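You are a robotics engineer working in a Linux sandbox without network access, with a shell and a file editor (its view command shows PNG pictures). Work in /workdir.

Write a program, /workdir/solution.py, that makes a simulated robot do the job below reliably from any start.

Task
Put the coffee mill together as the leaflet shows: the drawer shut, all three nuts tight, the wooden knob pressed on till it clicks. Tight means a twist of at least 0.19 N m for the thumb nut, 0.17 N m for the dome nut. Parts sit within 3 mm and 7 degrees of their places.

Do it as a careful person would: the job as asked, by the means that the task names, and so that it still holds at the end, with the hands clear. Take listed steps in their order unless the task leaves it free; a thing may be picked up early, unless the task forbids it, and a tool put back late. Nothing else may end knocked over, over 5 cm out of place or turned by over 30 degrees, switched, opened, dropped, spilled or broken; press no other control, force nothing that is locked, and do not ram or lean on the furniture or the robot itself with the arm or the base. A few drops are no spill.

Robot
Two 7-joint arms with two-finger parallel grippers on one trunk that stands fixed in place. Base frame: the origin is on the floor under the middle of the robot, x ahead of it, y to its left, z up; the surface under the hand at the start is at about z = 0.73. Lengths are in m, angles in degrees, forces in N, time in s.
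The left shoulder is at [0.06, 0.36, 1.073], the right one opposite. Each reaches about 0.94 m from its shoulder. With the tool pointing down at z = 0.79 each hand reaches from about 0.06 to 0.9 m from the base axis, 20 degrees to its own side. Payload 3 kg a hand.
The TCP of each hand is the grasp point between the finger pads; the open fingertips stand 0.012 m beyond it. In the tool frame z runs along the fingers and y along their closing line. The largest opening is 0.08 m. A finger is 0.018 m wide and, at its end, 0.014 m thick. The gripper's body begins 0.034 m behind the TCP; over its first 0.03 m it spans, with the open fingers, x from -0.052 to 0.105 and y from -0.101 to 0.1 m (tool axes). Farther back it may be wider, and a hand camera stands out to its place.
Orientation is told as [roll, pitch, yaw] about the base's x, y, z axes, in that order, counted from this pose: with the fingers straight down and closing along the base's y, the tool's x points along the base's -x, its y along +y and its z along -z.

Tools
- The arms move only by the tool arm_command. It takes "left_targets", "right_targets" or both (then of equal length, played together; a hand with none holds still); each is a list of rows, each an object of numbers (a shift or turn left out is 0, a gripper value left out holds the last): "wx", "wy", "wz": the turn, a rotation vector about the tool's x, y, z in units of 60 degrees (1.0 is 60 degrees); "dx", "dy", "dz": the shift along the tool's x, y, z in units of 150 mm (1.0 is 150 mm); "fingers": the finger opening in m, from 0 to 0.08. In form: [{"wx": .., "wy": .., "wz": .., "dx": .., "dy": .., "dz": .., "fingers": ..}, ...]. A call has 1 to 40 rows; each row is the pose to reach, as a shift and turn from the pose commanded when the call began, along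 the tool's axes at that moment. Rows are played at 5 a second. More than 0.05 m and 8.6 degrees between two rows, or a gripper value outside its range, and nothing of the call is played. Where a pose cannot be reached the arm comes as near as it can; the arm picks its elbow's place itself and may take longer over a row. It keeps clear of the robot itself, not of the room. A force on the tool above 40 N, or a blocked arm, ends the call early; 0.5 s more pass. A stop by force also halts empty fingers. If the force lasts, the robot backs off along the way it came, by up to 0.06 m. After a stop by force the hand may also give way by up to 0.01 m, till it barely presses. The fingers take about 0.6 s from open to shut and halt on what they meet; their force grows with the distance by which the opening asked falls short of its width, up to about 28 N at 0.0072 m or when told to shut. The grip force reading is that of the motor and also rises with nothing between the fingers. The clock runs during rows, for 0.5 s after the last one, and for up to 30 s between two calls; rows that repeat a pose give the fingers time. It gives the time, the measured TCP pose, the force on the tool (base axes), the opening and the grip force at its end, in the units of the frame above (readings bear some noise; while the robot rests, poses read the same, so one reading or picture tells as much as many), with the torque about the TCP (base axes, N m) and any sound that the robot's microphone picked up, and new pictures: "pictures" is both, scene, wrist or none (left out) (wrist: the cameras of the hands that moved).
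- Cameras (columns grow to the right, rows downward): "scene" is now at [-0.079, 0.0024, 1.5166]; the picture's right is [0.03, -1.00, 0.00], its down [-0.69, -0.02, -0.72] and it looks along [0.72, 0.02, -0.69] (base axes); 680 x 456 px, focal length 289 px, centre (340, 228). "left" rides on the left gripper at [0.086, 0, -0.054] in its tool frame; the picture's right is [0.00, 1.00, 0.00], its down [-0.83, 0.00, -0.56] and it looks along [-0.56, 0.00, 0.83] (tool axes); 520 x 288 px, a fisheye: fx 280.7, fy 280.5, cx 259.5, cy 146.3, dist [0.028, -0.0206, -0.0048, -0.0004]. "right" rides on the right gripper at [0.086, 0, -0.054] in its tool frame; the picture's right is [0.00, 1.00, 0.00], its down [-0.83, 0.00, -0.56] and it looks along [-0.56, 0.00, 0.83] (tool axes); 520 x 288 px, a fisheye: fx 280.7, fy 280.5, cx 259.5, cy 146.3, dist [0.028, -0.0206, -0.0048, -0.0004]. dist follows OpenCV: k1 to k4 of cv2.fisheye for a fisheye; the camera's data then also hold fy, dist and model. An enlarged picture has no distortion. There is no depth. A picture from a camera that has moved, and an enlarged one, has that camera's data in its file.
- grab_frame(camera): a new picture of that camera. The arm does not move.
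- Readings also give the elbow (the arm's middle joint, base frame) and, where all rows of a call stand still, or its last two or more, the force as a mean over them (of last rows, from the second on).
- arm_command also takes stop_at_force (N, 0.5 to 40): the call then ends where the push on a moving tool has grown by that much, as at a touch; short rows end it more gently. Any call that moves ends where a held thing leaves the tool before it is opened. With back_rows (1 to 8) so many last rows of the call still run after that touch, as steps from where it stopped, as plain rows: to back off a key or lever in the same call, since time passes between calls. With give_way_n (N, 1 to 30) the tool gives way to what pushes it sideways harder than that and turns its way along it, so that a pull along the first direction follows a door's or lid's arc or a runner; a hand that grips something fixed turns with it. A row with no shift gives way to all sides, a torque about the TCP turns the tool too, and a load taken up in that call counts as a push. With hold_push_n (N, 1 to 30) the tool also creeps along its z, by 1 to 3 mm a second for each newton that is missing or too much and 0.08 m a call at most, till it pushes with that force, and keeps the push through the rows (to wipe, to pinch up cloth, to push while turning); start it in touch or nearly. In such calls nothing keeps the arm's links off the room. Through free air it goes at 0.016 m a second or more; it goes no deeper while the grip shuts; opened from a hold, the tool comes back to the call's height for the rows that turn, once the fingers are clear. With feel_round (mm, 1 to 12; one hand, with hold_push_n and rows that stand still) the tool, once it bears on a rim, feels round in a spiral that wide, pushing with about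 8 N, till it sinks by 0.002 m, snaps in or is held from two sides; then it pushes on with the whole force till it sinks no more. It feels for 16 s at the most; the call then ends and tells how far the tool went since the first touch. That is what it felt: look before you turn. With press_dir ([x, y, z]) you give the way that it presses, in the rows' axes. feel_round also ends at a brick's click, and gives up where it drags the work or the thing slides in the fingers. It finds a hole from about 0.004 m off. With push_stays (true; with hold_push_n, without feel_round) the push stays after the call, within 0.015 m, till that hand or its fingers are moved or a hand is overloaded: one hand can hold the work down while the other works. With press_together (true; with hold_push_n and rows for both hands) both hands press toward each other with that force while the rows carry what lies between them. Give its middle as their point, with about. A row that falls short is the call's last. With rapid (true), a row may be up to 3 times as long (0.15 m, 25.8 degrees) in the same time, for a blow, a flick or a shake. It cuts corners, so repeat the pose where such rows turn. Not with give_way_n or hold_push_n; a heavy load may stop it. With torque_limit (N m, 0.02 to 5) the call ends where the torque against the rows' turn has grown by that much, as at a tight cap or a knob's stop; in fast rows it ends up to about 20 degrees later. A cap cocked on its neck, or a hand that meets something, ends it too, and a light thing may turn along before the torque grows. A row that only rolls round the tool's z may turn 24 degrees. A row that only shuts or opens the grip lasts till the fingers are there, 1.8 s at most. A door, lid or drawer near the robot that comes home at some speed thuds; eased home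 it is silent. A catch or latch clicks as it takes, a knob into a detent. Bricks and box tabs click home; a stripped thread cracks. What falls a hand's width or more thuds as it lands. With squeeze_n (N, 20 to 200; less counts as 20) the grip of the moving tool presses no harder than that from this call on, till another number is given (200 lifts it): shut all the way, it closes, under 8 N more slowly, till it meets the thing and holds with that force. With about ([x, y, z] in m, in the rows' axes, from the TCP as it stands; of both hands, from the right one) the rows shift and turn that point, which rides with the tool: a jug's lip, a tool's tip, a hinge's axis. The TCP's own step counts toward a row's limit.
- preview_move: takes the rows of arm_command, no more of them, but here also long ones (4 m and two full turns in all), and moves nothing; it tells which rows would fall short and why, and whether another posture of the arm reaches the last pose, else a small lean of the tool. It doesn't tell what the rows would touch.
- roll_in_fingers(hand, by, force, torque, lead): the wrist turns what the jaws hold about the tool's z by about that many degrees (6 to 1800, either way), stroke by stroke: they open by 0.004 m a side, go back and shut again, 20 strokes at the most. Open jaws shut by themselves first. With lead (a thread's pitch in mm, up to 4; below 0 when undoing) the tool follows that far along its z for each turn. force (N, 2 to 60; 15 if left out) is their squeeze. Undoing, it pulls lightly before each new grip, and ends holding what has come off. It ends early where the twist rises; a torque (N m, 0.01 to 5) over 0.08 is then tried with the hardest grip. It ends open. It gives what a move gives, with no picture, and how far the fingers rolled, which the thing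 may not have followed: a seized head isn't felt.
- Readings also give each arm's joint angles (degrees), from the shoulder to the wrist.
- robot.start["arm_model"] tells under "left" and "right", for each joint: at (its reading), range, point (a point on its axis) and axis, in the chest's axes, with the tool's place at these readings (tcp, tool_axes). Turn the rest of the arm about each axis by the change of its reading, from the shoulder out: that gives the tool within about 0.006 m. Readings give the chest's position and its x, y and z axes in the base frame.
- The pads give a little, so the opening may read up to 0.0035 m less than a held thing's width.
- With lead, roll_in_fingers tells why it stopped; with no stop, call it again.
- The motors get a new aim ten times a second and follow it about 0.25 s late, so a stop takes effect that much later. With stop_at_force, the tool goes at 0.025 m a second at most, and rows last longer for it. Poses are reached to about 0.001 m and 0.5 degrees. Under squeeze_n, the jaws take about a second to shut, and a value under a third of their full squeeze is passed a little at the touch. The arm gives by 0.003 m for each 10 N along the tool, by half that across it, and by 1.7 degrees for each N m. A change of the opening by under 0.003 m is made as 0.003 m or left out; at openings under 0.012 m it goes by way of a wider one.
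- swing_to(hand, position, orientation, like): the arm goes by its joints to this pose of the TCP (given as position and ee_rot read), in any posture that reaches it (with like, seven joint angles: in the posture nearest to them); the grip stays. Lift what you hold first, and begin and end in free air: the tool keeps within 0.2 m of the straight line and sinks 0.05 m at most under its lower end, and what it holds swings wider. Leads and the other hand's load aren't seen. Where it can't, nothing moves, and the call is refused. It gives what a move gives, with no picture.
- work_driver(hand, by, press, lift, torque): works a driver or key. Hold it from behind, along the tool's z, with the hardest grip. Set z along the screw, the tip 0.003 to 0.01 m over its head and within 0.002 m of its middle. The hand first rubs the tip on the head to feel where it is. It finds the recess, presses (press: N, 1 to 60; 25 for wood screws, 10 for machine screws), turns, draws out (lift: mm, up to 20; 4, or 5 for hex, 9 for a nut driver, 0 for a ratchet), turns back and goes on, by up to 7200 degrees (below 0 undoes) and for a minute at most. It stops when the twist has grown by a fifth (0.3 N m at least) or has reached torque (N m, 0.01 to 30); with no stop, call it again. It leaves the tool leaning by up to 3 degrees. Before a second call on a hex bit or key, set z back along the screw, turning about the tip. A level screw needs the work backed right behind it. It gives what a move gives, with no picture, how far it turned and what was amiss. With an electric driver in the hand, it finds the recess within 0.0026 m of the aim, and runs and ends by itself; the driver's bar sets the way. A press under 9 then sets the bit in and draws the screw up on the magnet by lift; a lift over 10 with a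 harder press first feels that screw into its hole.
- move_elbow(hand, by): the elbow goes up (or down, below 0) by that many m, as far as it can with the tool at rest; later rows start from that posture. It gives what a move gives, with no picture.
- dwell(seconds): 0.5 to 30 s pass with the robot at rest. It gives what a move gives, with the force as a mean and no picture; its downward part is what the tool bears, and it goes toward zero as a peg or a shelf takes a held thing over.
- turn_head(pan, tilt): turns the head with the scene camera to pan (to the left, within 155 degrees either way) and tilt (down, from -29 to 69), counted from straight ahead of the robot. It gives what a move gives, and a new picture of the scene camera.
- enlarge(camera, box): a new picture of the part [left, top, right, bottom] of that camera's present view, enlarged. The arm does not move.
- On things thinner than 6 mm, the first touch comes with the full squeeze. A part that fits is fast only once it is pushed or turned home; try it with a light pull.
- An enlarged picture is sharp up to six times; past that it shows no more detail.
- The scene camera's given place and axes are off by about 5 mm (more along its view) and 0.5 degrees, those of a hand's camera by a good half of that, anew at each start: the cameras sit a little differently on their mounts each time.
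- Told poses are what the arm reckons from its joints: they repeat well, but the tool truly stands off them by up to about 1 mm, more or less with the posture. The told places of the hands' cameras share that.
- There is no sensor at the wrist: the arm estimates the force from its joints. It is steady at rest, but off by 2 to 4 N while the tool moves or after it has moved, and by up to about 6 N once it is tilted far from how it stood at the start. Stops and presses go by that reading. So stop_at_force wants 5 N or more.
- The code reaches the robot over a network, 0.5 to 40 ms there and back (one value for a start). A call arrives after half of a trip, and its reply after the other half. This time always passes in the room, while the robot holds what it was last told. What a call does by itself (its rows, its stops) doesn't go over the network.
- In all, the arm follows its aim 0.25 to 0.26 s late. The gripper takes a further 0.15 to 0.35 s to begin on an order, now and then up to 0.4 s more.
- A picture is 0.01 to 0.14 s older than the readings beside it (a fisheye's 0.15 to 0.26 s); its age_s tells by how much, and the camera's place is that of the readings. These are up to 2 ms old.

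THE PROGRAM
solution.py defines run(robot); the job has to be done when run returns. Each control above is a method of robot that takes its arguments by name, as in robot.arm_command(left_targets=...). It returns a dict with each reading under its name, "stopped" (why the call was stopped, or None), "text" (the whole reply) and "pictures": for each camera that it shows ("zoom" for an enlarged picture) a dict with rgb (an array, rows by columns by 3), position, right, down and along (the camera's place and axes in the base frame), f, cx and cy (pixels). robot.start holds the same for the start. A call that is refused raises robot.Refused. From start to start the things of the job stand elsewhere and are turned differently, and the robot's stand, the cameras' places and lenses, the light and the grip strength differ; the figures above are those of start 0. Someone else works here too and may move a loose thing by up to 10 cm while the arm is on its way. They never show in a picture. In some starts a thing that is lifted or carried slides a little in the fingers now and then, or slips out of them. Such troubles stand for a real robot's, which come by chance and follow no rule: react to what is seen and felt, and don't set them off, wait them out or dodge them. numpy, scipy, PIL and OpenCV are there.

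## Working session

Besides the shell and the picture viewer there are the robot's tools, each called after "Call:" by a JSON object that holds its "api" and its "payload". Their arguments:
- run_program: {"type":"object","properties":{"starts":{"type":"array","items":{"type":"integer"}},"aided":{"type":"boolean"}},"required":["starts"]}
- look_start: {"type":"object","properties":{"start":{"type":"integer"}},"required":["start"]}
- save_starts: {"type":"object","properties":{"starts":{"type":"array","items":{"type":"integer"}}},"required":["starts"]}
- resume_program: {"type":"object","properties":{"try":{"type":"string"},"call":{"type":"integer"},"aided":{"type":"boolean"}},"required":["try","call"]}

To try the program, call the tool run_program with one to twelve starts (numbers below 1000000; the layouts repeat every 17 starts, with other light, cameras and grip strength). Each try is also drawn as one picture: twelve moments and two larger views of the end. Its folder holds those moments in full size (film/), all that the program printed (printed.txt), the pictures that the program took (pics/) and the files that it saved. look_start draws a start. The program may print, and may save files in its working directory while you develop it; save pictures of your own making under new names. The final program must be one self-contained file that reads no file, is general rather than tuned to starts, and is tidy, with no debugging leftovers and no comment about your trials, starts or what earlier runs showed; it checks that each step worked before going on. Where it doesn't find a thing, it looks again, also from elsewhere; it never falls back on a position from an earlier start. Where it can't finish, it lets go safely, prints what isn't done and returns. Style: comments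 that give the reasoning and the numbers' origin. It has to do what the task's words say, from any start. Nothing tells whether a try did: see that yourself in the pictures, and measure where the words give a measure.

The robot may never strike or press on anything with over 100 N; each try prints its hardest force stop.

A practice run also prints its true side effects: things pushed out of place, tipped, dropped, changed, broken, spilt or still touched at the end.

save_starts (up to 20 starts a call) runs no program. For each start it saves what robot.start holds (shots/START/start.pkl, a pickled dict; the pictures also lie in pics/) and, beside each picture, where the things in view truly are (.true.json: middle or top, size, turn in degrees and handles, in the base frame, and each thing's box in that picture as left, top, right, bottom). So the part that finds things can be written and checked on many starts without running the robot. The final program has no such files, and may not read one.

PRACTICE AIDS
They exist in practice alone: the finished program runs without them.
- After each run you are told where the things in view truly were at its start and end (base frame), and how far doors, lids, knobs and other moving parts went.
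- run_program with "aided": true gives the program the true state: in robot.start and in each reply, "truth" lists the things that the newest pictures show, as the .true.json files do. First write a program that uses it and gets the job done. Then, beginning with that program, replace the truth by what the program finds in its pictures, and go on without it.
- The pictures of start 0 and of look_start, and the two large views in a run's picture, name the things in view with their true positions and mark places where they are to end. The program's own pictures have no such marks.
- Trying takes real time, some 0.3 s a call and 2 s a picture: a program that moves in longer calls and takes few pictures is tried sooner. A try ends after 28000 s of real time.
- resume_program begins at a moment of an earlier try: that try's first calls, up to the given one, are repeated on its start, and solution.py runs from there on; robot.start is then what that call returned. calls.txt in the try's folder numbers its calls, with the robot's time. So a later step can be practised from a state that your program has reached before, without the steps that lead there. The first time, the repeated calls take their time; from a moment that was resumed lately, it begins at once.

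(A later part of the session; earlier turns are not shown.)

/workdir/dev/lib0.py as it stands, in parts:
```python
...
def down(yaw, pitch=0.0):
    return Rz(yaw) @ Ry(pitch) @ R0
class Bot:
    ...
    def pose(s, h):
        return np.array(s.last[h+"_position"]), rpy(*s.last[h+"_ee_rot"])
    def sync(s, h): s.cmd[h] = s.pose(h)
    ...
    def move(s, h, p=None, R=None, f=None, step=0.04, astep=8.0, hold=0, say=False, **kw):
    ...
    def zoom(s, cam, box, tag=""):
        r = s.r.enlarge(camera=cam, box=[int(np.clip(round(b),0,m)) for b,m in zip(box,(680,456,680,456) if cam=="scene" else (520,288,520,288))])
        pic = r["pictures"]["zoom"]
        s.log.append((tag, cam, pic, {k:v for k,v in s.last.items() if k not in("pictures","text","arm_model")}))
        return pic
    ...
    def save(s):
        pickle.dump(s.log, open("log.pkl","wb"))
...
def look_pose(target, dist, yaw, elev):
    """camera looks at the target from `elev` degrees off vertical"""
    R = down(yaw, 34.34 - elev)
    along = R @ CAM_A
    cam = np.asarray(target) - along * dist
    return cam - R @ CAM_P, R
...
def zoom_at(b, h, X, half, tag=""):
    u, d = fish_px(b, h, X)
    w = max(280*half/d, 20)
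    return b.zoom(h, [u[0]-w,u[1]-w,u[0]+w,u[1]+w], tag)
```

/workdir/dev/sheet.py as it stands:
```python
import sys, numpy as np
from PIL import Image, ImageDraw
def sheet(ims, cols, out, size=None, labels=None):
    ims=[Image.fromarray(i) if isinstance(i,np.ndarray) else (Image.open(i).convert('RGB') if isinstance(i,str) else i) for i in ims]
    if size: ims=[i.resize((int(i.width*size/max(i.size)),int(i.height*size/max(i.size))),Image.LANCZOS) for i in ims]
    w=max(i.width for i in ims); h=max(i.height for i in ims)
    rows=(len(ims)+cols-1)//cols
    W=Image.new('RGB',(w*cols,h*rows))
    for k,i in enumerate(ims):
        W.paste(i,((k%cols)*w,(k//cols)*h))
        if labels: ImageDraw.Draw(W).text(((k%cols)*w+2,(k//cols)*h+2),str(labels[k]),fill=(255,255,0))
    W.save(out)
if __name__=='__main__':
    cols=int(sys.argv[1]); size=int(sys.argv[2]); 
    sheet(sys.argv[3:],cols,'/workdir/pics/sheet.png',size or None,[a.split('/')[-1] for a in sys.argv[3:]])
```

Call:
{"api": "run_program", "payload": {"starts": [0], "aided": true}}

```text
start 0: the program ran to its end; ended at 28 s after 21 calls; force stops 0; side effects: none; picture: runs/006_start0/film.png
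truly, at the start (base frame, m): mill case middle [0.783, -0.041, 0.78], turned -117.0 degrees; mill drawer middle [0.632, 0.194, 0.753], turned -83.0 degrees; ring burr middle [0.616, -0.068, 0.742], turned -84.0 degrees; cone burr middle [0.604, -0.199, 0.787], turned -89.0 degrees; copper hopper middle [0.818, 0.169, 0.753], turned -71.0 degrees; brass bush middle [0.634, -0.135, 0.736], turned -117.0 degrees; setting ring middle [0.693, -0.293, 0.734], turned -83.0 degrees; steel collar middle [0.605, -0.297, 0.735], turned -72.0 degrees; crank middle [0.747, -0.256, 0.743], turned -93.0 degrees; thumb nut middle [0.596, 0.309, 0.741], turned -80.0 degrees; thumb nut middle [0.763, 0.297, 0.741], turned -89.0 degrees; dome nut middle [0.779, -0.36, 0.741], turned -83.0 degrees; wooden knob middle [0.927, -0.17, 0.75], turned -80.0 degrees
truly, at the end (base frame, m): mill case middle [0.689, -0.041, 0.78], turned -117.0 degrees; mill drawer middle [0.632, 0.194, 0.753], turned -83.0 degrees; ring burr middle [0.574, -0.057, 0.742], turned -102.0 degrees; cone burr middle [0.604, -0.199, 0.787], turned -89.0 degrees; copper hopper middle [0.818, 0.169, 0.753], turned -71.0 degrees; brass bush middle [0.634, -0.135, 0.736], turned -117.0 degrees; setting ring middle [0.693, -0.293, 0.734], turned -83.0 degrees; steel collar middle [0.605, -0.297, 0.735], turned -72.0 degrees; crank middle [0.747, -0.256, 0.743], turned -93.0 degrees; thumb nut middle [0.596, 0.309, 0.741], turned -80.0 degrees; thumb nut middle [0.763, 0.297, 0.741], turned -89.0 degrees; dome nut middle [0.779, -0.36, 0.741], turned -83.0 degrees; wooden knob middle [0.927, -0.17, 0.75], turned -80.0 degrees; leaflet middle [1.073, -0.073, 0.863], turned -90.0 degrees; black lead middle [0.656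, 0.534, 0.732]
turned by [21.0, -21.0, 0.0] degrees about the base axes) ['stopped', 'right hand would fall short', 'truth', 'pictures']
[0.783, -0.041, 0.96] every row is in reach ['stopped', 'every row is in reach', 'truth', 'pictures']
 right t 9.3 p [0.6519, -0.0998, 0.9801] err [-0.1  0.2  0.1] rot [0.0, 0.0, 0.0] F [0.7, -0.2, -0.4] T [0.04, 0.07, 0.09] gap 0.0801 0.0 stop None
 right t 10.0 p [0.652, -0.0999, 0.9801] err [-0.3  0.4  0.1] rot [0.0, 0.0, 0.0] F [0.6, -0.2, -0.4] T [0.04, 0.05, 0.1] gap 0.0801 0.0 stop None
 right t 12.2 p [0.6521, -0.1, 0.98] err [-0.2  0.3  0. ] rot [-0.1, 0.1, 60.1] F [0.6, -0.9, 0.7] T [0.31, 0.04, -0.11] gap 0.0801 0.1 stop None
[7.1, 23.1, 18.6, 102.1, -8.9, 56.2, -30.8]
 right t 15.7 p [0.6526, -0.1003, 0.9801] err [0.3 0.  0.1] rot [0.2, 0.0, -60.0] F [-0.2, -1.1, 0.6] T [0.36, -0.02, -0.11] gap 0.0801 0.0 stop None
[22.2, 22.0, 1.6, 102.4, -0.6, 55.5, 84.0]
 right t 18.4 p [0.7831, -0.0413, 0.8701] err [ 0.1 -0.3  0.1] rot [0.2, -14.8, -0.1] F [0.6, -0.8, -1.0] T [0.35, 0.16, 0.26] gap 0.0 22.1 stop None
[19.6, 51.1, 6.9, 74.8, -16.7, 41.7, 34.6]
 right t 21.1 p [0.7832, -0.0415, 0.815] err [ 0.2 -0.5  0. ] rot [0.2, -14.8, -0.1] F [0.4, -1.0, 1.4] T [0.24, 0.27, 0.27] gap 0.0 21.3 stop None
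 right t 25.0 p [0.7017, -0.0412, 0.8176] err [ 1.7 -0.2  2.6] rot [0.3, -15.0, -0.1] F [4.7, -1.6, 5.8] T [0.4, 0.15, 0.14] gap 0.0 21.7 stop None
 right t 26.9 p [0.6808, -0.041, 0.8169] err [0.8 0.  1.9] rot [0.3, -14.9, -0.1] F [3.1, -1.5, 4.4] T [0.39, 0.28, 0.11] gap 0.0 21.7 stop None
 right t 28.1 p [0.6799, -0.0411, 0.9002] err [-0.1 -0.1  0.2] rot [0.1, -15.1, 0.0] F [1.8, 0.2, 0.3] T [0.15, 0.39, 0.12] gap 0.0 22.1 stop None
clock: 28.1
left_position: [0.5002, 0.4498, 1.1]
left_ee_rot: [0.0, 0.0, 0.0]
left_contact_force: [0.0, -0.3, -1.7]
left_ft_torque: [0.12, 0.19, -0.2]
left_finger_gap: 0.0801
left_grasp_force: 0.1
left_joint angles: [1.9, -18.7, -12.4, 133.9, -4.4, 64.5, -8.0]
left_elbow: [0.035, 0.379, 1.398]
right_position: [0.6799, -0.0411, 0.9002]
right_ee_rot: [0.1, -15.1, 0.0]
right_contact_force: [1.8, 0.2, 0.3]
right_ft_torque: [0.15, 0.39, 0.12]
right_finger_gap: 0.0
right_grasp_force: 22.1
right_joint angles: [23.1, 32.0, 5.2, 103.4, -18.0, 32.4, 41.3]
right_elbow: [0.2749, -0.2602, 1.298]
right joints allow a turn about the tool's z of: [120.0, -270.0]
chest position: [-0.0001, 0.0001, 1.073]
chest axes: [[1.0, 0.0, -0.0001], [0.0, 1.0, 0.0], [0.0001, 0.0, 1.0]]
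head pan, tilt: [1.7, 43.6]
real 20.1766140460968
```

```bash
cd /workdir; head -c 3800 runs/006_start0/printed.txt
```

```text
 right t 4.8 p [0.6497, -0.1011, 0.9808] err [-0.3 -1.1  0.8] rot [0.0, 0.0, 0.0] F [0.7, -0.3, 0.3] T [0.11, 0.21, 0.06] gap 0.0801 0.0 stop None
dwell right t 5.8 p [0.6496, -0.1011, 0.9808] err [-0.4 -1.1  0.8] rot [0.0, 0.0, 0.0] F [0.5, -0.4, 0.5] T [0.11, 0.19, 0.07] gap 0.0801 0.1 stop None
dwell right t 6.8 p [0.6496, -0.1011, 0.9808] err [-0.4 -1.1  0.8] rot [0.0, 0.0, 0.0] F [0.6, -0.3, 0.5] T [0.11, 0.2, 0.07] gap 0.0801 0.1 stop None
dwell right t 7.8 p [0.6496, -0.1011, 0.9808] err [-0.4 -1.1  0.8] rot [0.0, 0.0, 0.0] F [0.6, -0.3, 0.4] T [0.11, 0.21, 0.08] gap 0.0801 0.1 stop None
[0.783, -0.041, 0.85] every row is in reach ['stopped', 'every row is in reach', 'truth', 'pictures']
[0.8, -0.041, 0.85] every row is in reach ['stopped', 'every row is in reach', 'truth', 'pictures']
[0.83, -0.041, 0.85] right hand would fall short: row 1 (row 1: the arm is stretched; short by 0.031 m and 0.0 degrees; no clear posture reaches the last pose from here; it does with the tool turned by [21.0, -21.0, 0.0] degrees about the base axes) ['stopped', 'right hand would fall short', 'truth', 'pictures']
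[0.783, -0.041, 0.96] every row is in reach ['stopped', 'every row is in reach', 'truth', 'pictures']
 right t 9.3 p [0.6519, -0.0998, 0.9801] err [-0.1  0.2  0.1] rot [0.0, 0.0, 0.0] F [0.7, -0.2, -0.4] T [0.04, 0.07, 0.09] gap 0.0801 0.0 stop None
 right t 10.0 p [0.652, -0.0999, 0.9801] err [-0.3  0.4  0.1] rot [0.0, 0.0, 0.0] F [0.6, -0.2, -0.4] T [0.04, 0.05, 0.1] gap 0.0801 0.0 stop None
 right t 12.2 p [0.6521, -0.1, 0.98] err [-0.2  0.3  0. ] rot [-0.1, 0.1, 60.1] F [0.6, -0.9, 0.7] T [0.31, 0.04, -0.11] gap 0.0801 0.1 stop None
[7.1, 23.1, 18.6, 102.1, -8.9, 56.2, -30.8]
 right t 15.7 p [0.6526, -0.1003, 0.9801] err [0.3 0.  0.1] rot [0.2, 0.0, -60.0] F [-0.2, -1.1, 0.6] T [0.36, -0.02, -0.11] gap 0.0801 0.0 stop None
[22.2, 22.0, 1.6, 102.4, -0.6, 55.5, 84.0]
 right t 18.4 p [0.7831, -0.0413, 0.8701] err [ 0.1 -0.3  0.1] rot [0.2, -14.8, -0.1] F [0.6, -0.8, -1.0] T [0.35, 0.16, 0.26] gap 0.0 22.1 stop None
[19.6, 51.1, 6.9, 74.8, -16.7, 41.7, 34.6]
 right t 21.1 p [0.7832, -0.0415, 0.815] err [ 0.2 -0.5  0. ] rot [0.2, -14.8, -0.1] F [0.4, -1.0, 1.4] T [0.24, 0.27, 0.27] gap 0.0 21.3 stop None
 right t 25.0 p [0.7017, -0.0412, 0.8176] err [ 1.7 -0.2  2.6] rot [0.3, -15.0, -0.1] F [4.7, -1.6, 5.8] T [0.4, 0.15, 0.14] gap 0.0 21.7 stop None
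 right t 26.9 p [0.6808, -0.041, 0.8169] err [0.8 0.  1.9] rot [0.3, -14.9, -0.1] F [3.1, -1.5, 4.4] T [0.39, 0.28, 0.11] gap 0.0 21.7 stop None
 right t 28.1 p [0.6799, -0.0411, 0.9002] err [-0.1 -0.1  0.2] rot [0.1, -15.1, 0.0] F [1.8, 0.2, 0.3] T [0.15, 0.39, 0.12] gap 0.0 22.1 stop None
clock: 28.1
left_position: [0.5002, 0.4498, 1.1]
left_ee_rot: [0.0, 0.0, 0.0]
left_contact_force: [0.0, -0.3, -1.7]
left_ft_torque: [0.12, 0.19, -0.2]
left_finger_gap: 0.0801
left_grasp_force: 0.1
left_joint angles: [1.9, -18.7, -12.4, 133.9, -4.4, 64.5, -8.0]
left_elbow: [0.035, 0.379, 1.398]
right_position: [0.6799, -0.0411, 0.9002]
right_ee_rot: [0.1, -15.1, 0.0]
right_contact_force: [1.8, 0.2, 0.3]
right_ft_torque: [0.15, 0.39, 0.12]
right_finger_gap: 0.0
right_grasp_force: 22.1
right_joint angles: [23.1, 32.0, 5.2, 103.4, -18.0, 32.4, 41.3]
right_elbow: [0.2749, -0.2602, 1.298]
right joints allow a turn about the tool's z of: [120.0, -270.0]
chest position: [-0.0001, 0.0001, 1.073]
chest axes: [[1.0, 0.0, -0.0001], [0.0, 1.0, 0.0], [0.0001, 0.0, 1.0]]
head pan, tilt: [1.7, 43.6]
real 20.1766140460968
```

```bash
cd /workdir/dev; cat > e4.py <<'EOF'
def go(b,h,p,R,**k):
    b.move(h,p,R,hold=1,**k)
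    if np.linalg.norm(b.pose(h)[0]-p)>0.004:
        print("short",h,np.round(p,3)); b.sync(h); return False
    return True
def views(b,h,name,c,half,lst,extra=()):
    for yaw,elev,d in lst:
        p,R=look_pose(c,d,yaw,elev)
        if p[2]<0.872 and h=="right": p,R=look_pose(c,d+(0.872-p[2])/np.cos(np.radians(elev)),yaw,elev)
        if go(b,h,p,R):
            zoom_at(b,h,c,half,name)
            for n2,dz,h2 in extra: zoom_at(b,h,c+[0,0,dz],h2,n2)
def run(robot):
    b = Bot(robot)
    T = {}
    for t in robot.start["truth"]: T.setdefault(t["name"],np.array(t["centre"]))
    print(T)
    b.move("left", [0.45,0.45,1.1]); b.move("right", [0.45,-0.45,1.1])
    b.zoom("scene",[240,170,360,280],"scene"); b.zoom("scene",[340,170,460,280],"scene")
    h="right"
    go(b,h,[0.62,-0.02,0.87],down(0))
    for f in (0.08,0.05,0.025,0.0):
        b.move(h,f=f,hold=5); b.zoom(h,[110,150,410,288],"fingers")
        if f<0.03: b.zoom(h,[200,200,320,288],"fingers")
    c=T["mill case"]
    go(b,h,[c[0],c[1],0.87],down(0,-15))
    b.move(h,[c[0],c[1],0.815],step=0.01,stop_at_force=8)
    b.move(h,[0.66,0.0,0.815],step=0.006)
    b.move(h,[0.662,0.0,0.9],f=0.08)
    print(b.last["right_joint angles"])
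    views(b,h,"ring burr",T["ring burr"],0.04,[(0,34,.18),(45,34,.18),(90,34,.18),(-45,34,.18),(-90,34,.18),(-90,10,.22),(0,10,.22),(90,10,.22),(0,55,.25),(60,55,.25),(-60,55,.25),(0,34,.3)])
    views(b,h,"mill case",np.array([0.668,0,0.80]),0.12,[(0,34,.28),(60,34,.28),(-60,34,.28),(0,62,.3),(45,60,.3),(0,5,.28)],[("hole",0,0.03)])
    V=[(0,55,.24),(70,55,.24),(-70,50,.24),(0,15,.22)]
    views(b,h,"brass bush",T["brass bush"],0.02,V[:1]+V[3:]+[(-50,45,0.2)])
    views(b,h,"setting ring",T["setting ring"],0.025,V)
    views(b,h,"steel collar",T["steel collar"],0.02,V)
    views(b,h,"dome nut",T["dome nut"],0.02,[(0,55,.24),(-50,55,.24),(0,25,.22)])
    views(b,h,"crank",T["crank"],0.065,[(0,55,.24),(-50,50,.24),(50,50,0.24),(0,22,.22)])
    views(b,h,"wooden knob",T["wooden knob"],0.03,[(0,60,.24),(30,50,.24)])
    views(b,h,"cone burr",T["cone burr"],0.07,[(0,60,.26),(-60,55,.26),(60,55,.26),(0,25,.27)],[("tip",0.044,0.02),("cone",-0.042,0.025)])
    go(b,h,[0.45,-0.45,1.1],down(0))
    h="left"
    views(b,h,"thumb nut",T["thumb nut"],0.02,[(0,34,.16),(60,34,.16),(-60,34,.16),(-110,34,0.16),(0,60,.2),(0,10,.2),(0,34,.28)])
    views(b,h,"mill drawer",T["mill drawer"],0.1,[(0,55,.3),(60,45,.3),(-60,45,.3),(0,10,.3)])
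    views(b,h,"copper hopper",T["copper hopper"],0.09,[(0,60,.24),(40,50,.24),(-50,50,.24),(0,25,.24)],[("bowl",0.005,0.045)])
    print(b.last["truth"][0])
    b.save()
EOF
cat lib0.py e4.py > ../solution.py
```

```text
(no output)
```

Call:
{"api": "run_program", "payload": {"starts": [15], "aided": true}}

```text
start 15: the program ran to its end; ended at 173 s after 144 calls; force stops 0; side effects: none; picture: runs/007_start15/film.png
truly, at the start (base frame, m): mill case middle [0.785, 0.012, 0.78], turned -89.0 degrees; mill drawer middle [0.661, 0.169, 0.753], turned -92.0 degrees; ring burr middle [0.631, -0.159, 0.742], turned -71.0 degrees; cone burr middle [0.645, -0.338, 0.787], turned -79.0 degrees; copper hopper middle [0.833, 0.21, 0.753], turned -97.0 degrees; brass bush middle [0.759, -0.093, 0.736], turned -109.0 degrees; setting ring middle [0.713, -0.262, 0.734], turned -68.0 degrees; steel collar middle [0.722, -0.352, 0.735], turned -103.0 degrees; crank middle [0.792, -0.224, 0.743], turned -114.0 degrees; thumb nut middle [0.606, 0.298, 0.741], turned -95.0 degrees; thumb nut middle [0.698, 0.326, 0.741], turned -65.0 degrees; dome nut middle [0.795, -0.338, 0.741], turned -121.0 degrees; wooden knob middle [0.902, -0.199, 0.75], turned -71.0 degrees
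truly, at the end (base frame, m): mill case middle [0.669, 0.0, 0.78], turned -88.0 degrees; mill drawer middle [0.661, 0.169, 0.753], turned -92.0 degrees; ring burr middle [0.631, -0.159, 0.742], turned -71.0 degrees; cone burr middle [0.645, -0.338, 0.787], turned -79.0 degrees; copper hopper middle [0.833, 0.21, 0.753], turned -97.0 degrees; brass bush middle [0.759, -0.093, 0.736], turned -109.0 degrees; setting ring middle [0.713, -0.262, 0.734], turned -68.0 degrees; steel collar middle [0.722, -0.352, 0.735], turned -103.0 degrees; crank middle [0.792, -0.224, 0.743], turned -114.0 degrees; thumb nut middle [0.606, 0.298, 0.741], turned -95.0 degrees; thumb nut middle [0.698, 0.326, 0.741], turned -65.0 degrees; dome nut middle [0.795, -0.338, 0.741], turned -121.0 degrees; wooden knob middle [0.902, -0.199, 0.75], turned -71.0 degrees; leaflet middle [1.053, 0.061, 0.863], turned -91.0 degrees; black plug middle [0.778, 0.486, 0.736], turned -90.0 degrees; black lead middle [0.656, 0.534, 0.732]
{'mill case': array([0.785, 0.012, 0.78 ]), 'mill drawer': array([0.661, 0.169, 0.753]), 'ring burr': array([ 0.631, -0.159,  0.742]), 'cone burr': array([ 0.645, -0.338,  0.787]), 'copper hopper': array([0.833, 0.21 , 0.753]), 'brass bush': array([ 0.759, -0.093,  0.736]), 'setting ring': array([ 0.713, -0.262,  0.734]), 'steel collar': array([ 0.722, -0.352,  0.735]), 'crank': array([ 0.792, -0.224,  0.743]), 'thumb nut': array([0.606, 0.298, 0.741]), 'dome nut': array([ 0.795, -0.338,  0.741]), 'wooden knob': array([ 0.902, -0.199,  0.75 ])}
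[29.2, 32.7, 2.8, 101.8, -16.2, 33.8, 43.8]
STOP stopped in row 9 (right hand): the arm was blocked (forearm on something outside); the commanded pose is now the measured one
short right [0.692 0.    0.99 ]
short right [ 0.765 -0.093  0.872]
STOP stopped in row 8 (right hand): the arm was blocked (forearm on something outside); the commanded pose is now the measured one
short right [ 0.67  -0.381  0.872]
STOP stopped in row 7 (right hand): the arm was blocked (forearm on something outside); the commanded pose is now the measured one
short right [ 0.679 -0.469  0.872]
short right [ 0.588 -0.436  0.916]
STOP stopped in row 7 (right hand): the arm was blocked; the commanded pose is now the measured one
short right [ 0.45 -0.45  1.1 ]
{'name': 'mill case', 'centre': [0.669, 0.0, 0.78], 'size': [0.148, 0.148, 0.101], 'yaw': -88.0, 'tilt': 0, 'foot_top_z': [0.73, 0.831]}
```

```bash
cd /workdir; python3 - <<'EOF'
import pickle,sys
sys.path.insert(0,'/workdir/dev')
from sheet import sheet
L=pickle.load(open('/workdir/runs/007_start15/log.pkl','rb'))
import numpy as np
g=lambda im:(255*(im[::-1,::-1]/255.)**0.7).astype(np.uint8)
sheet([g(l[2]['rgb']) for l in L],12,'/workdir/pics/a.png',130,[f"{i} {l[0]}" for i,l in enumerate(L)])
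sheet([g(l[2]['rgb']) for l in L[2:8]],3,'/workdir/pics/b.png',None)
EOF
```

```text
(no output)
```

View /workdir/pics/a.png

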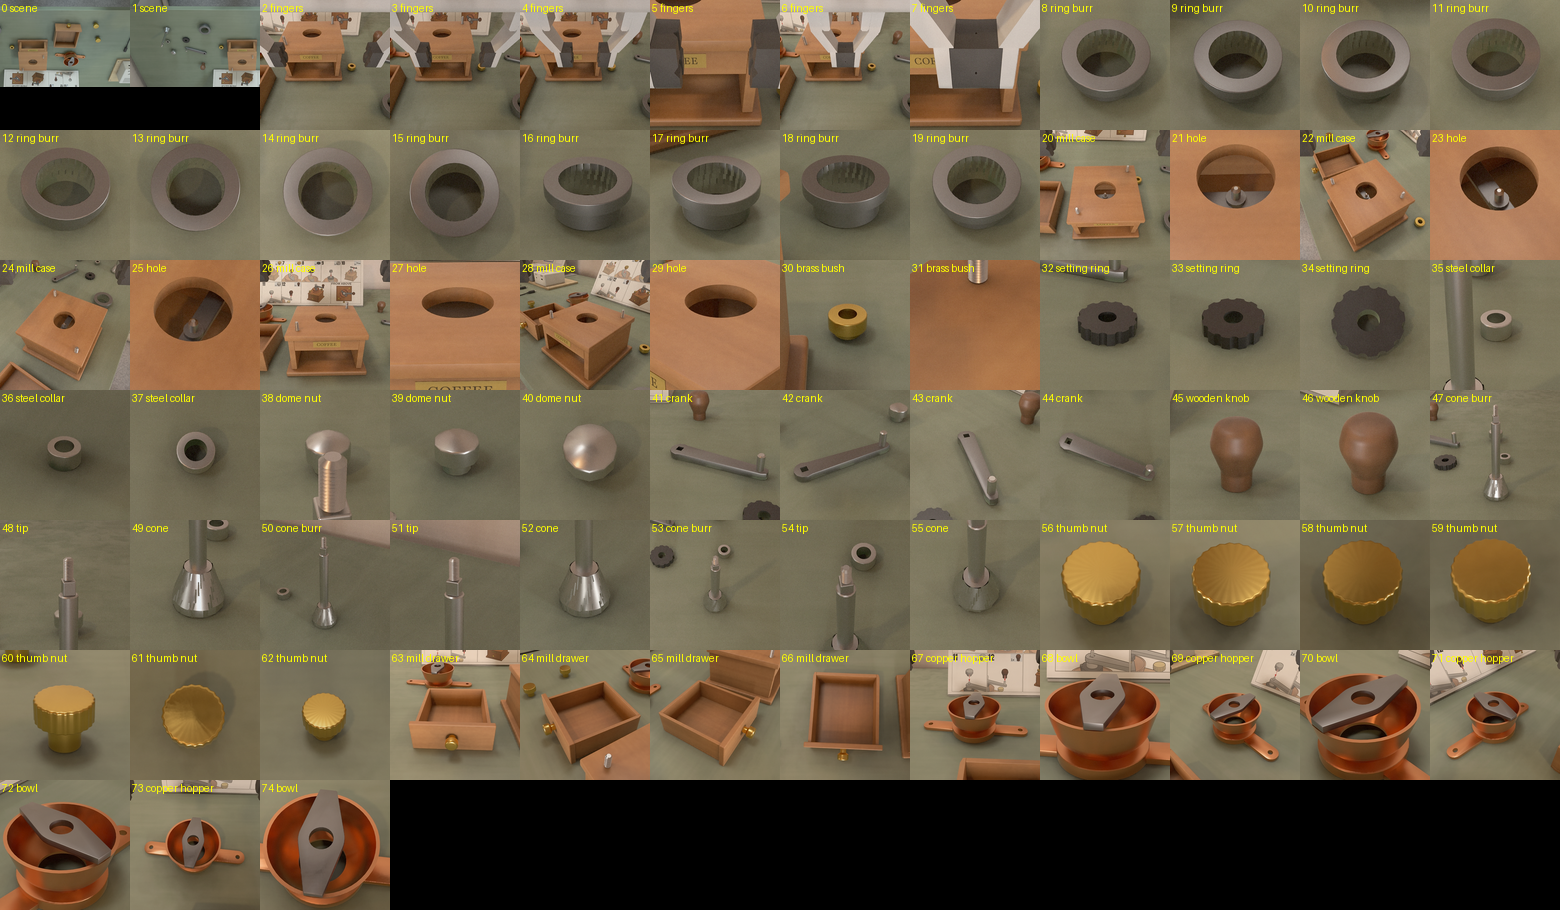

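View /workdir/pics/b.png

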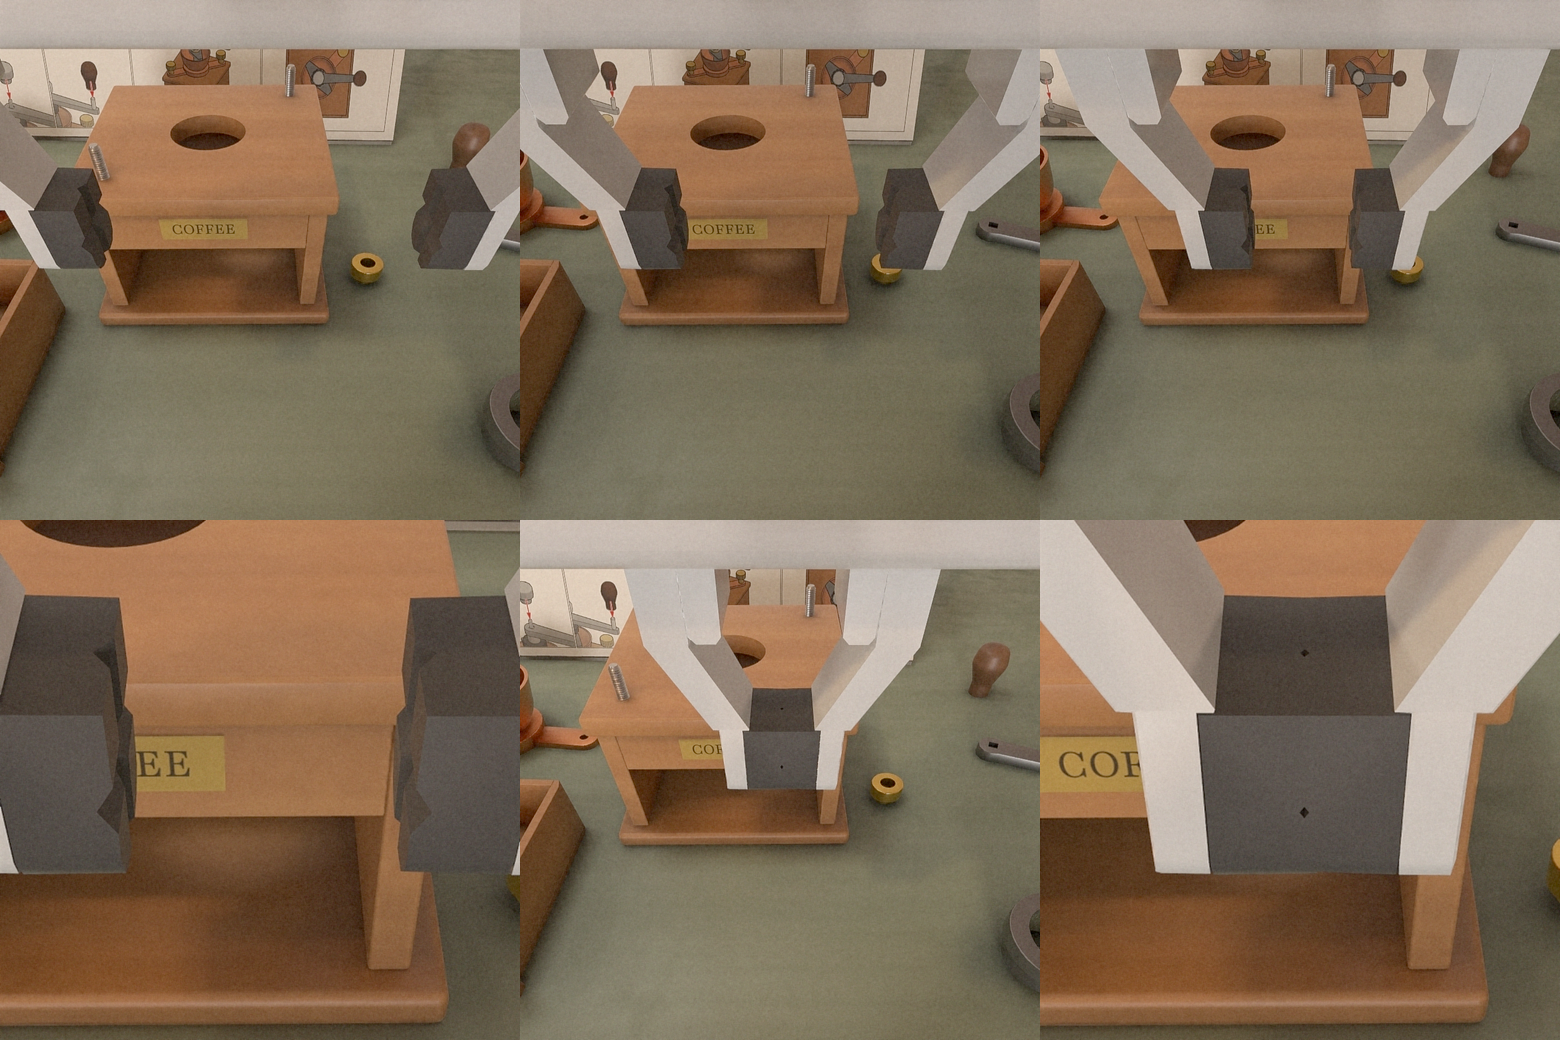

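```bash
cd /workdir; python3 - <<'EOF'
import pickle,sys
sys.path.insert(0,'/workdir/dev')
from sheet import sheet
L=pickle.load(open('/workdir/runs/007_start15/log.pkl','rb'))
last=None
for i,l in enumerate(L[:58]):
    r=l[3]
    if r['right_elbow']!=last: print(i,l[0],r['clock'],r['right_position'],r['right_ee_rot'],r['right_elbow'],r['right_joint angles'])
    last=r['right_elbow']
import glob
f=sorted(glob.glob('/workdir/runs/007_start15/film/*'))
sheet([f[i] for i in (1,5,6,7,8,11)],3,'/workdir/pics/a.png',520,[f[i][-10:] for i in (1,5,6,7,8,11)])
EOF
```

```text
0 scene 4.8 [0.4494, -0.4505, 1.0996] [0.2, -0.1, 0.0] [-0.0149, -0.3681, 1.3909] [-3.4, -27.6, -8.9, 141.9, -4.2, 65.5, -9.5]
2 fingers 10.0 [0.6198, -0.02, 0.8699] [0.0, 0.0, -0.1] [0.279, -0.2581, 1.2928] [21.4, 33.2, 10.9, 103.0, -8.5, 44.5, 36.7]
8 ring burr 28.5 [0.5923, -0.1592, 0.8723] [0.0, 0.4, 0.0] [0.241, -0.307, 1.3399] [13.3, 20.7, 7.3, 123.1, -4.1, 36.9, 23.5]
9 ring burr 30.4 [0.6034, -0.1863, 0.8722] [-0.1, 0.5, 45.1] [0.2481, -0.327, 1.3378] [4.1, 21.4, 13.6, 122.6, -8.7, 37.2, -21.3]
10 ring burr 32.4 [0.6316, -0.1979, 0.8722] [0.2, 0.3, 90.0] [0.2671, -0.3459, 1.3251] [-4.1, 25.4, 20.3, 117.3, -13.9, 39.7, -64.8]
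11 ring burr 36.5 [0.6038, -0.131, 0.8722] [0.3, 0.4, -45.0] [0.244, -0.281, 1.331] [23.5, 23.2, -0.8, 118.8, 1.3, 37.9, 66.8]
12 ring burr 38.4 [0.6309, -0.1197, 0.8722] [0.1, 0.5, -89.9] [0.254, -0.2579, 1.3161] [30.9, 27.5, -8.5, 112.1, 6.7, 40.6, 108.2]
13 ring burr 39.7 [0.6312, -0.1767, 0.8747] [0.2, 24.6, -89.8] [0.2588, -0.3209, 1.329] [9.1, 23.9, 5.3, 118.9, 37.6, 37.2, 73.2]
14 ring burr 42.9 [0.6493, -0.1589, 0.874] [0.1, 24.3, 0.2] [0.3209, -0.3038, 1.261] [9.2, 40.4, 9.6, 86.9, 1.1, 76.3, 17.2]
15 ring burr 46.0 [0.6311, -0.1405, 0.8747] [0.3, 24.3, 90.2] [0.2881, -0.291, 1.2959] [10.7, 32.8, 17.8, 102.7, -35.3, 63.0, -42.2]
16 ring burr 49.3 [0.5166, -0.1592, 0.8721] [0.2, -20.5, -0.1] [0.1889, -0.3118, 1.3691] [23.3, 10.3, -4.6, 145.3, -49.0, 7.4, 66.8]
17 ring burr 51.8 [0.5739, -0.2578, 0.873] [-0.1, -20.8, 60.5] [0.2229, -0.485, 1.3269] [-57.9, 29.9, 60.6, 140.0, -27.1, 16.0, -38.0]
18 ring burr 55.7 [0.5742, -0.06, 0.8715] [-0.2, -20.7, -60.2] [0.2221, -0.2252, 1.3221] [43.5, 25.8, -9.6, 115.3, -24.1, 43.9, 113.1]
19 ring burr 58.1 [0.5495, -0.1594, 0.9364] [0.1, 0.3, 0.0] [0.1761, -0.3151, 1.375] [19.7, 7.8, 2.5, 130.4, -0.2, 42.0, 22.3]
20 mill case 59.8 [0.5975, -0.0007, 0.9772] [-0.1, 0.4, -0.1] [0.2302, -0.26, 1.334] [27.8, 22.5, 6.6, 102.0, -2.9, 56.0, 35.7]
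22 mill case 62.1 [0.6334, -0.063, 0.9773] [-0.1, 0.4, 60.0] [0.2441, -0.289, 1.333] [15.6, 22.7, 13.2, 102.3, -6.5, 56.0, -28.4]
24 mill case 65.9 [0.6336, 0.0605, 0.9773] [-0.1, 0.2, -60.5] [0.2552, -0.2111, 1.2889] [38.4, 34.0, -2.9, 83.6, 2.1, 62.6, 95.6]
26 mill case 68.4 [0.5051, -0.0009, 0.9327] [0.2, -27.8, -0.1] [0.163, -0.267, 1.369] [47.6, 10.5, -9.1, 133.0, -47.9, 20.8, 82.0]
28 mill case 70.4 [0.5565, -0.1134, 0.9382] [0.0, -25.5, 45.0] [0.183, -0.339, 1.375] [-17.6, 9.6, 44.3, 141.4, 14.0, 7.8, -33.6]
30 brass bush 75.0 [0.6349, -0.0924, 0.8729] [0.0, -20.5, 0.2] [0.2591, -0.2868, 1.321] [17.8, 26.0, 5.9, 120.1, -35.2, 17.9, 54.6]
31 brass bush 79.5 [0.7089, -0.0326, 0.8725] [0.2, -10.7, -49.8] [0.3009, -0.223, 1.245] [30.0, 43.5, -1.7, 84.4, -12.0, 50.4, 86.2]
32 setting ring 81.7 [0.5862, -0.262, 0.8715] [0.3, -20.9, -0.2] [0.2181, -0.339, 1.358] [8.3, 14.6, -1.7, 141.7, -30.3, 3.3, 36.8]
33 setting ring 88.2 [0.6776, -0.1667, 0.8721] [0.2, -15.6, -69.9] [0.2689, -0.2461, 1.296] [33.7, 32.5, -14.7, 105.1, -11.3, 43.9, 99.3]
34 setting ring 91.0 [0.7183, -0.2618, 0.8718] [0.2, 19.3, 0.3] [0.3418, -0.334, 1.2361] [3.7, 45.6, 5.6, 77.6, -1.2, 76.1, 8.5]
35 steel collar 92.7 [0.5965, -0.3517, 0.8722] [0.2, -20.7, 0.0] [0.2189, -0.3619, 1.3582] [-1.6, 14.5, 1.6, 143.1, -5.5, 1.8, 5.3]
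36 steel collar 99.1 [0.6871, -0.2577, 0.8718] [0.0, -15.9, -70.3] [0.2671, -0.251, 1.3009] [36.9, 32.3, -26.5, 110.0, -3.2, 39.1, 87.0]
37 steel collar 101.8 [0.7274, -0.3518, 0.8717] [0.1, 19.3, 0.1] [0.3439, -0.3471, 1.233] [3.9, 46.1, -4.5, 76.5, 3.5, 76.8, -1.2]
38 dome nut 103.5 [0.6786, -0.3378, 0.8722] [-0.3, -20.9, 0.0] [0.2621, -0.3402, 1.3281] [7.6, 23.9, -4.9, 126.8, 3.6, 8.5, 0.0]
39 dome nut 105.8 [0.7205, -0.2487, 0.8721] [-0.1, -20.7, -50.1] [0.269, -0.2171, 1.279] [45.3, 38.4, -35.6, 107.5, 3.9, 31.6, 64.4]
40 dome nut 108.1 [0.7779, -0.3383, 0.8733] [0.0, 9.3, -0.1] [0.3521, -0.3272, 1.2159] [9.6, 49.7, -11.7, 71.6, 9.8, 69.0, -2.9]
41 crank 109.8 [0.6777, -0.2241, 0.8722] [-0.1, -20.6, 0.1] [0.2558, -0.2768, 1.3209] [28.8, 26.4, -15.4, 123.4, 5.7, 11.2, 10.6]
42 crank 112.1 [0.7336, -0.1537, 0.8721] [-0.2, -15.8, -49.9] [0.2728, -0.188, 1.25] [48.7, 44.6, -34.4, 94.6, 12.2, 42.4, 64.8]
43 crank 115.4 [0.7337, -0.2935, 0.872] [-0.1, -15.5, 50.0] [0.3, -0.3619, 1.294] [-3.3, 32.8, 8.3, 106.6, 13.1, 30.6, -57.3]
44 crank 117.7 [0.782, -0.2231, 0.8759] [0.0, 12.3, -0.2] [0.3621, -0.2941, 1.1799] [14.2, 56.4, -7.1, 58.3, 8.3, 77.9, 7.3]
45 wooden knob 119.4 [0.7721, -0.199, 0.8723] [0.2, -25.9, -0.3] [0.3019, -0.2619, 1.2679] [26.5, 39.0, -14.1, 103.6, 5.8, 13.4, 12.3]
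46 wooden knob 121.1 [0.827, -0.2423, 0.8755] [0.0, -15.5, 30.0] [0.3459, -0.3302, 1.228] [4.7, 47.1, 4.3, 81.5, 4.6, 37.3, -26.1]
47 cone burr 124.7 [0.5206, -0.3376, 0.9051] [0.7, -25.8, 0.1] [0.1461, -0.352, 1.3879] [39.6, 1.0, -36.3, 159.9, 1.4, -6.5, 1.8]
50 cone burr 127.2 [0.5871, -0.2393, 0.9169] [0.7, -19.6, -59.5] [0.1261, -0.1211, 1.285] [93.5, 44.3, -76.1, 130.7, 38.8, 39.2, 52.0]
53 cone burr 133.4 [0.6067, -0.337, 0.9643] [-0.1, 9.3, -0.1] [0.2039, -0.286, 1.356] [50.5, 18.4, -50.9, 117.4, 16.1, 61.3, -9.0]
56 thumb nut 138.5 [0.4806, -0.4263, 1.073] [-0.2, 1.7, -0.2] [0.02, -0.48, 1.3739] [43.0, -30.3, -47.0, 138.4, -23.8, 67.0, 10.8]
```

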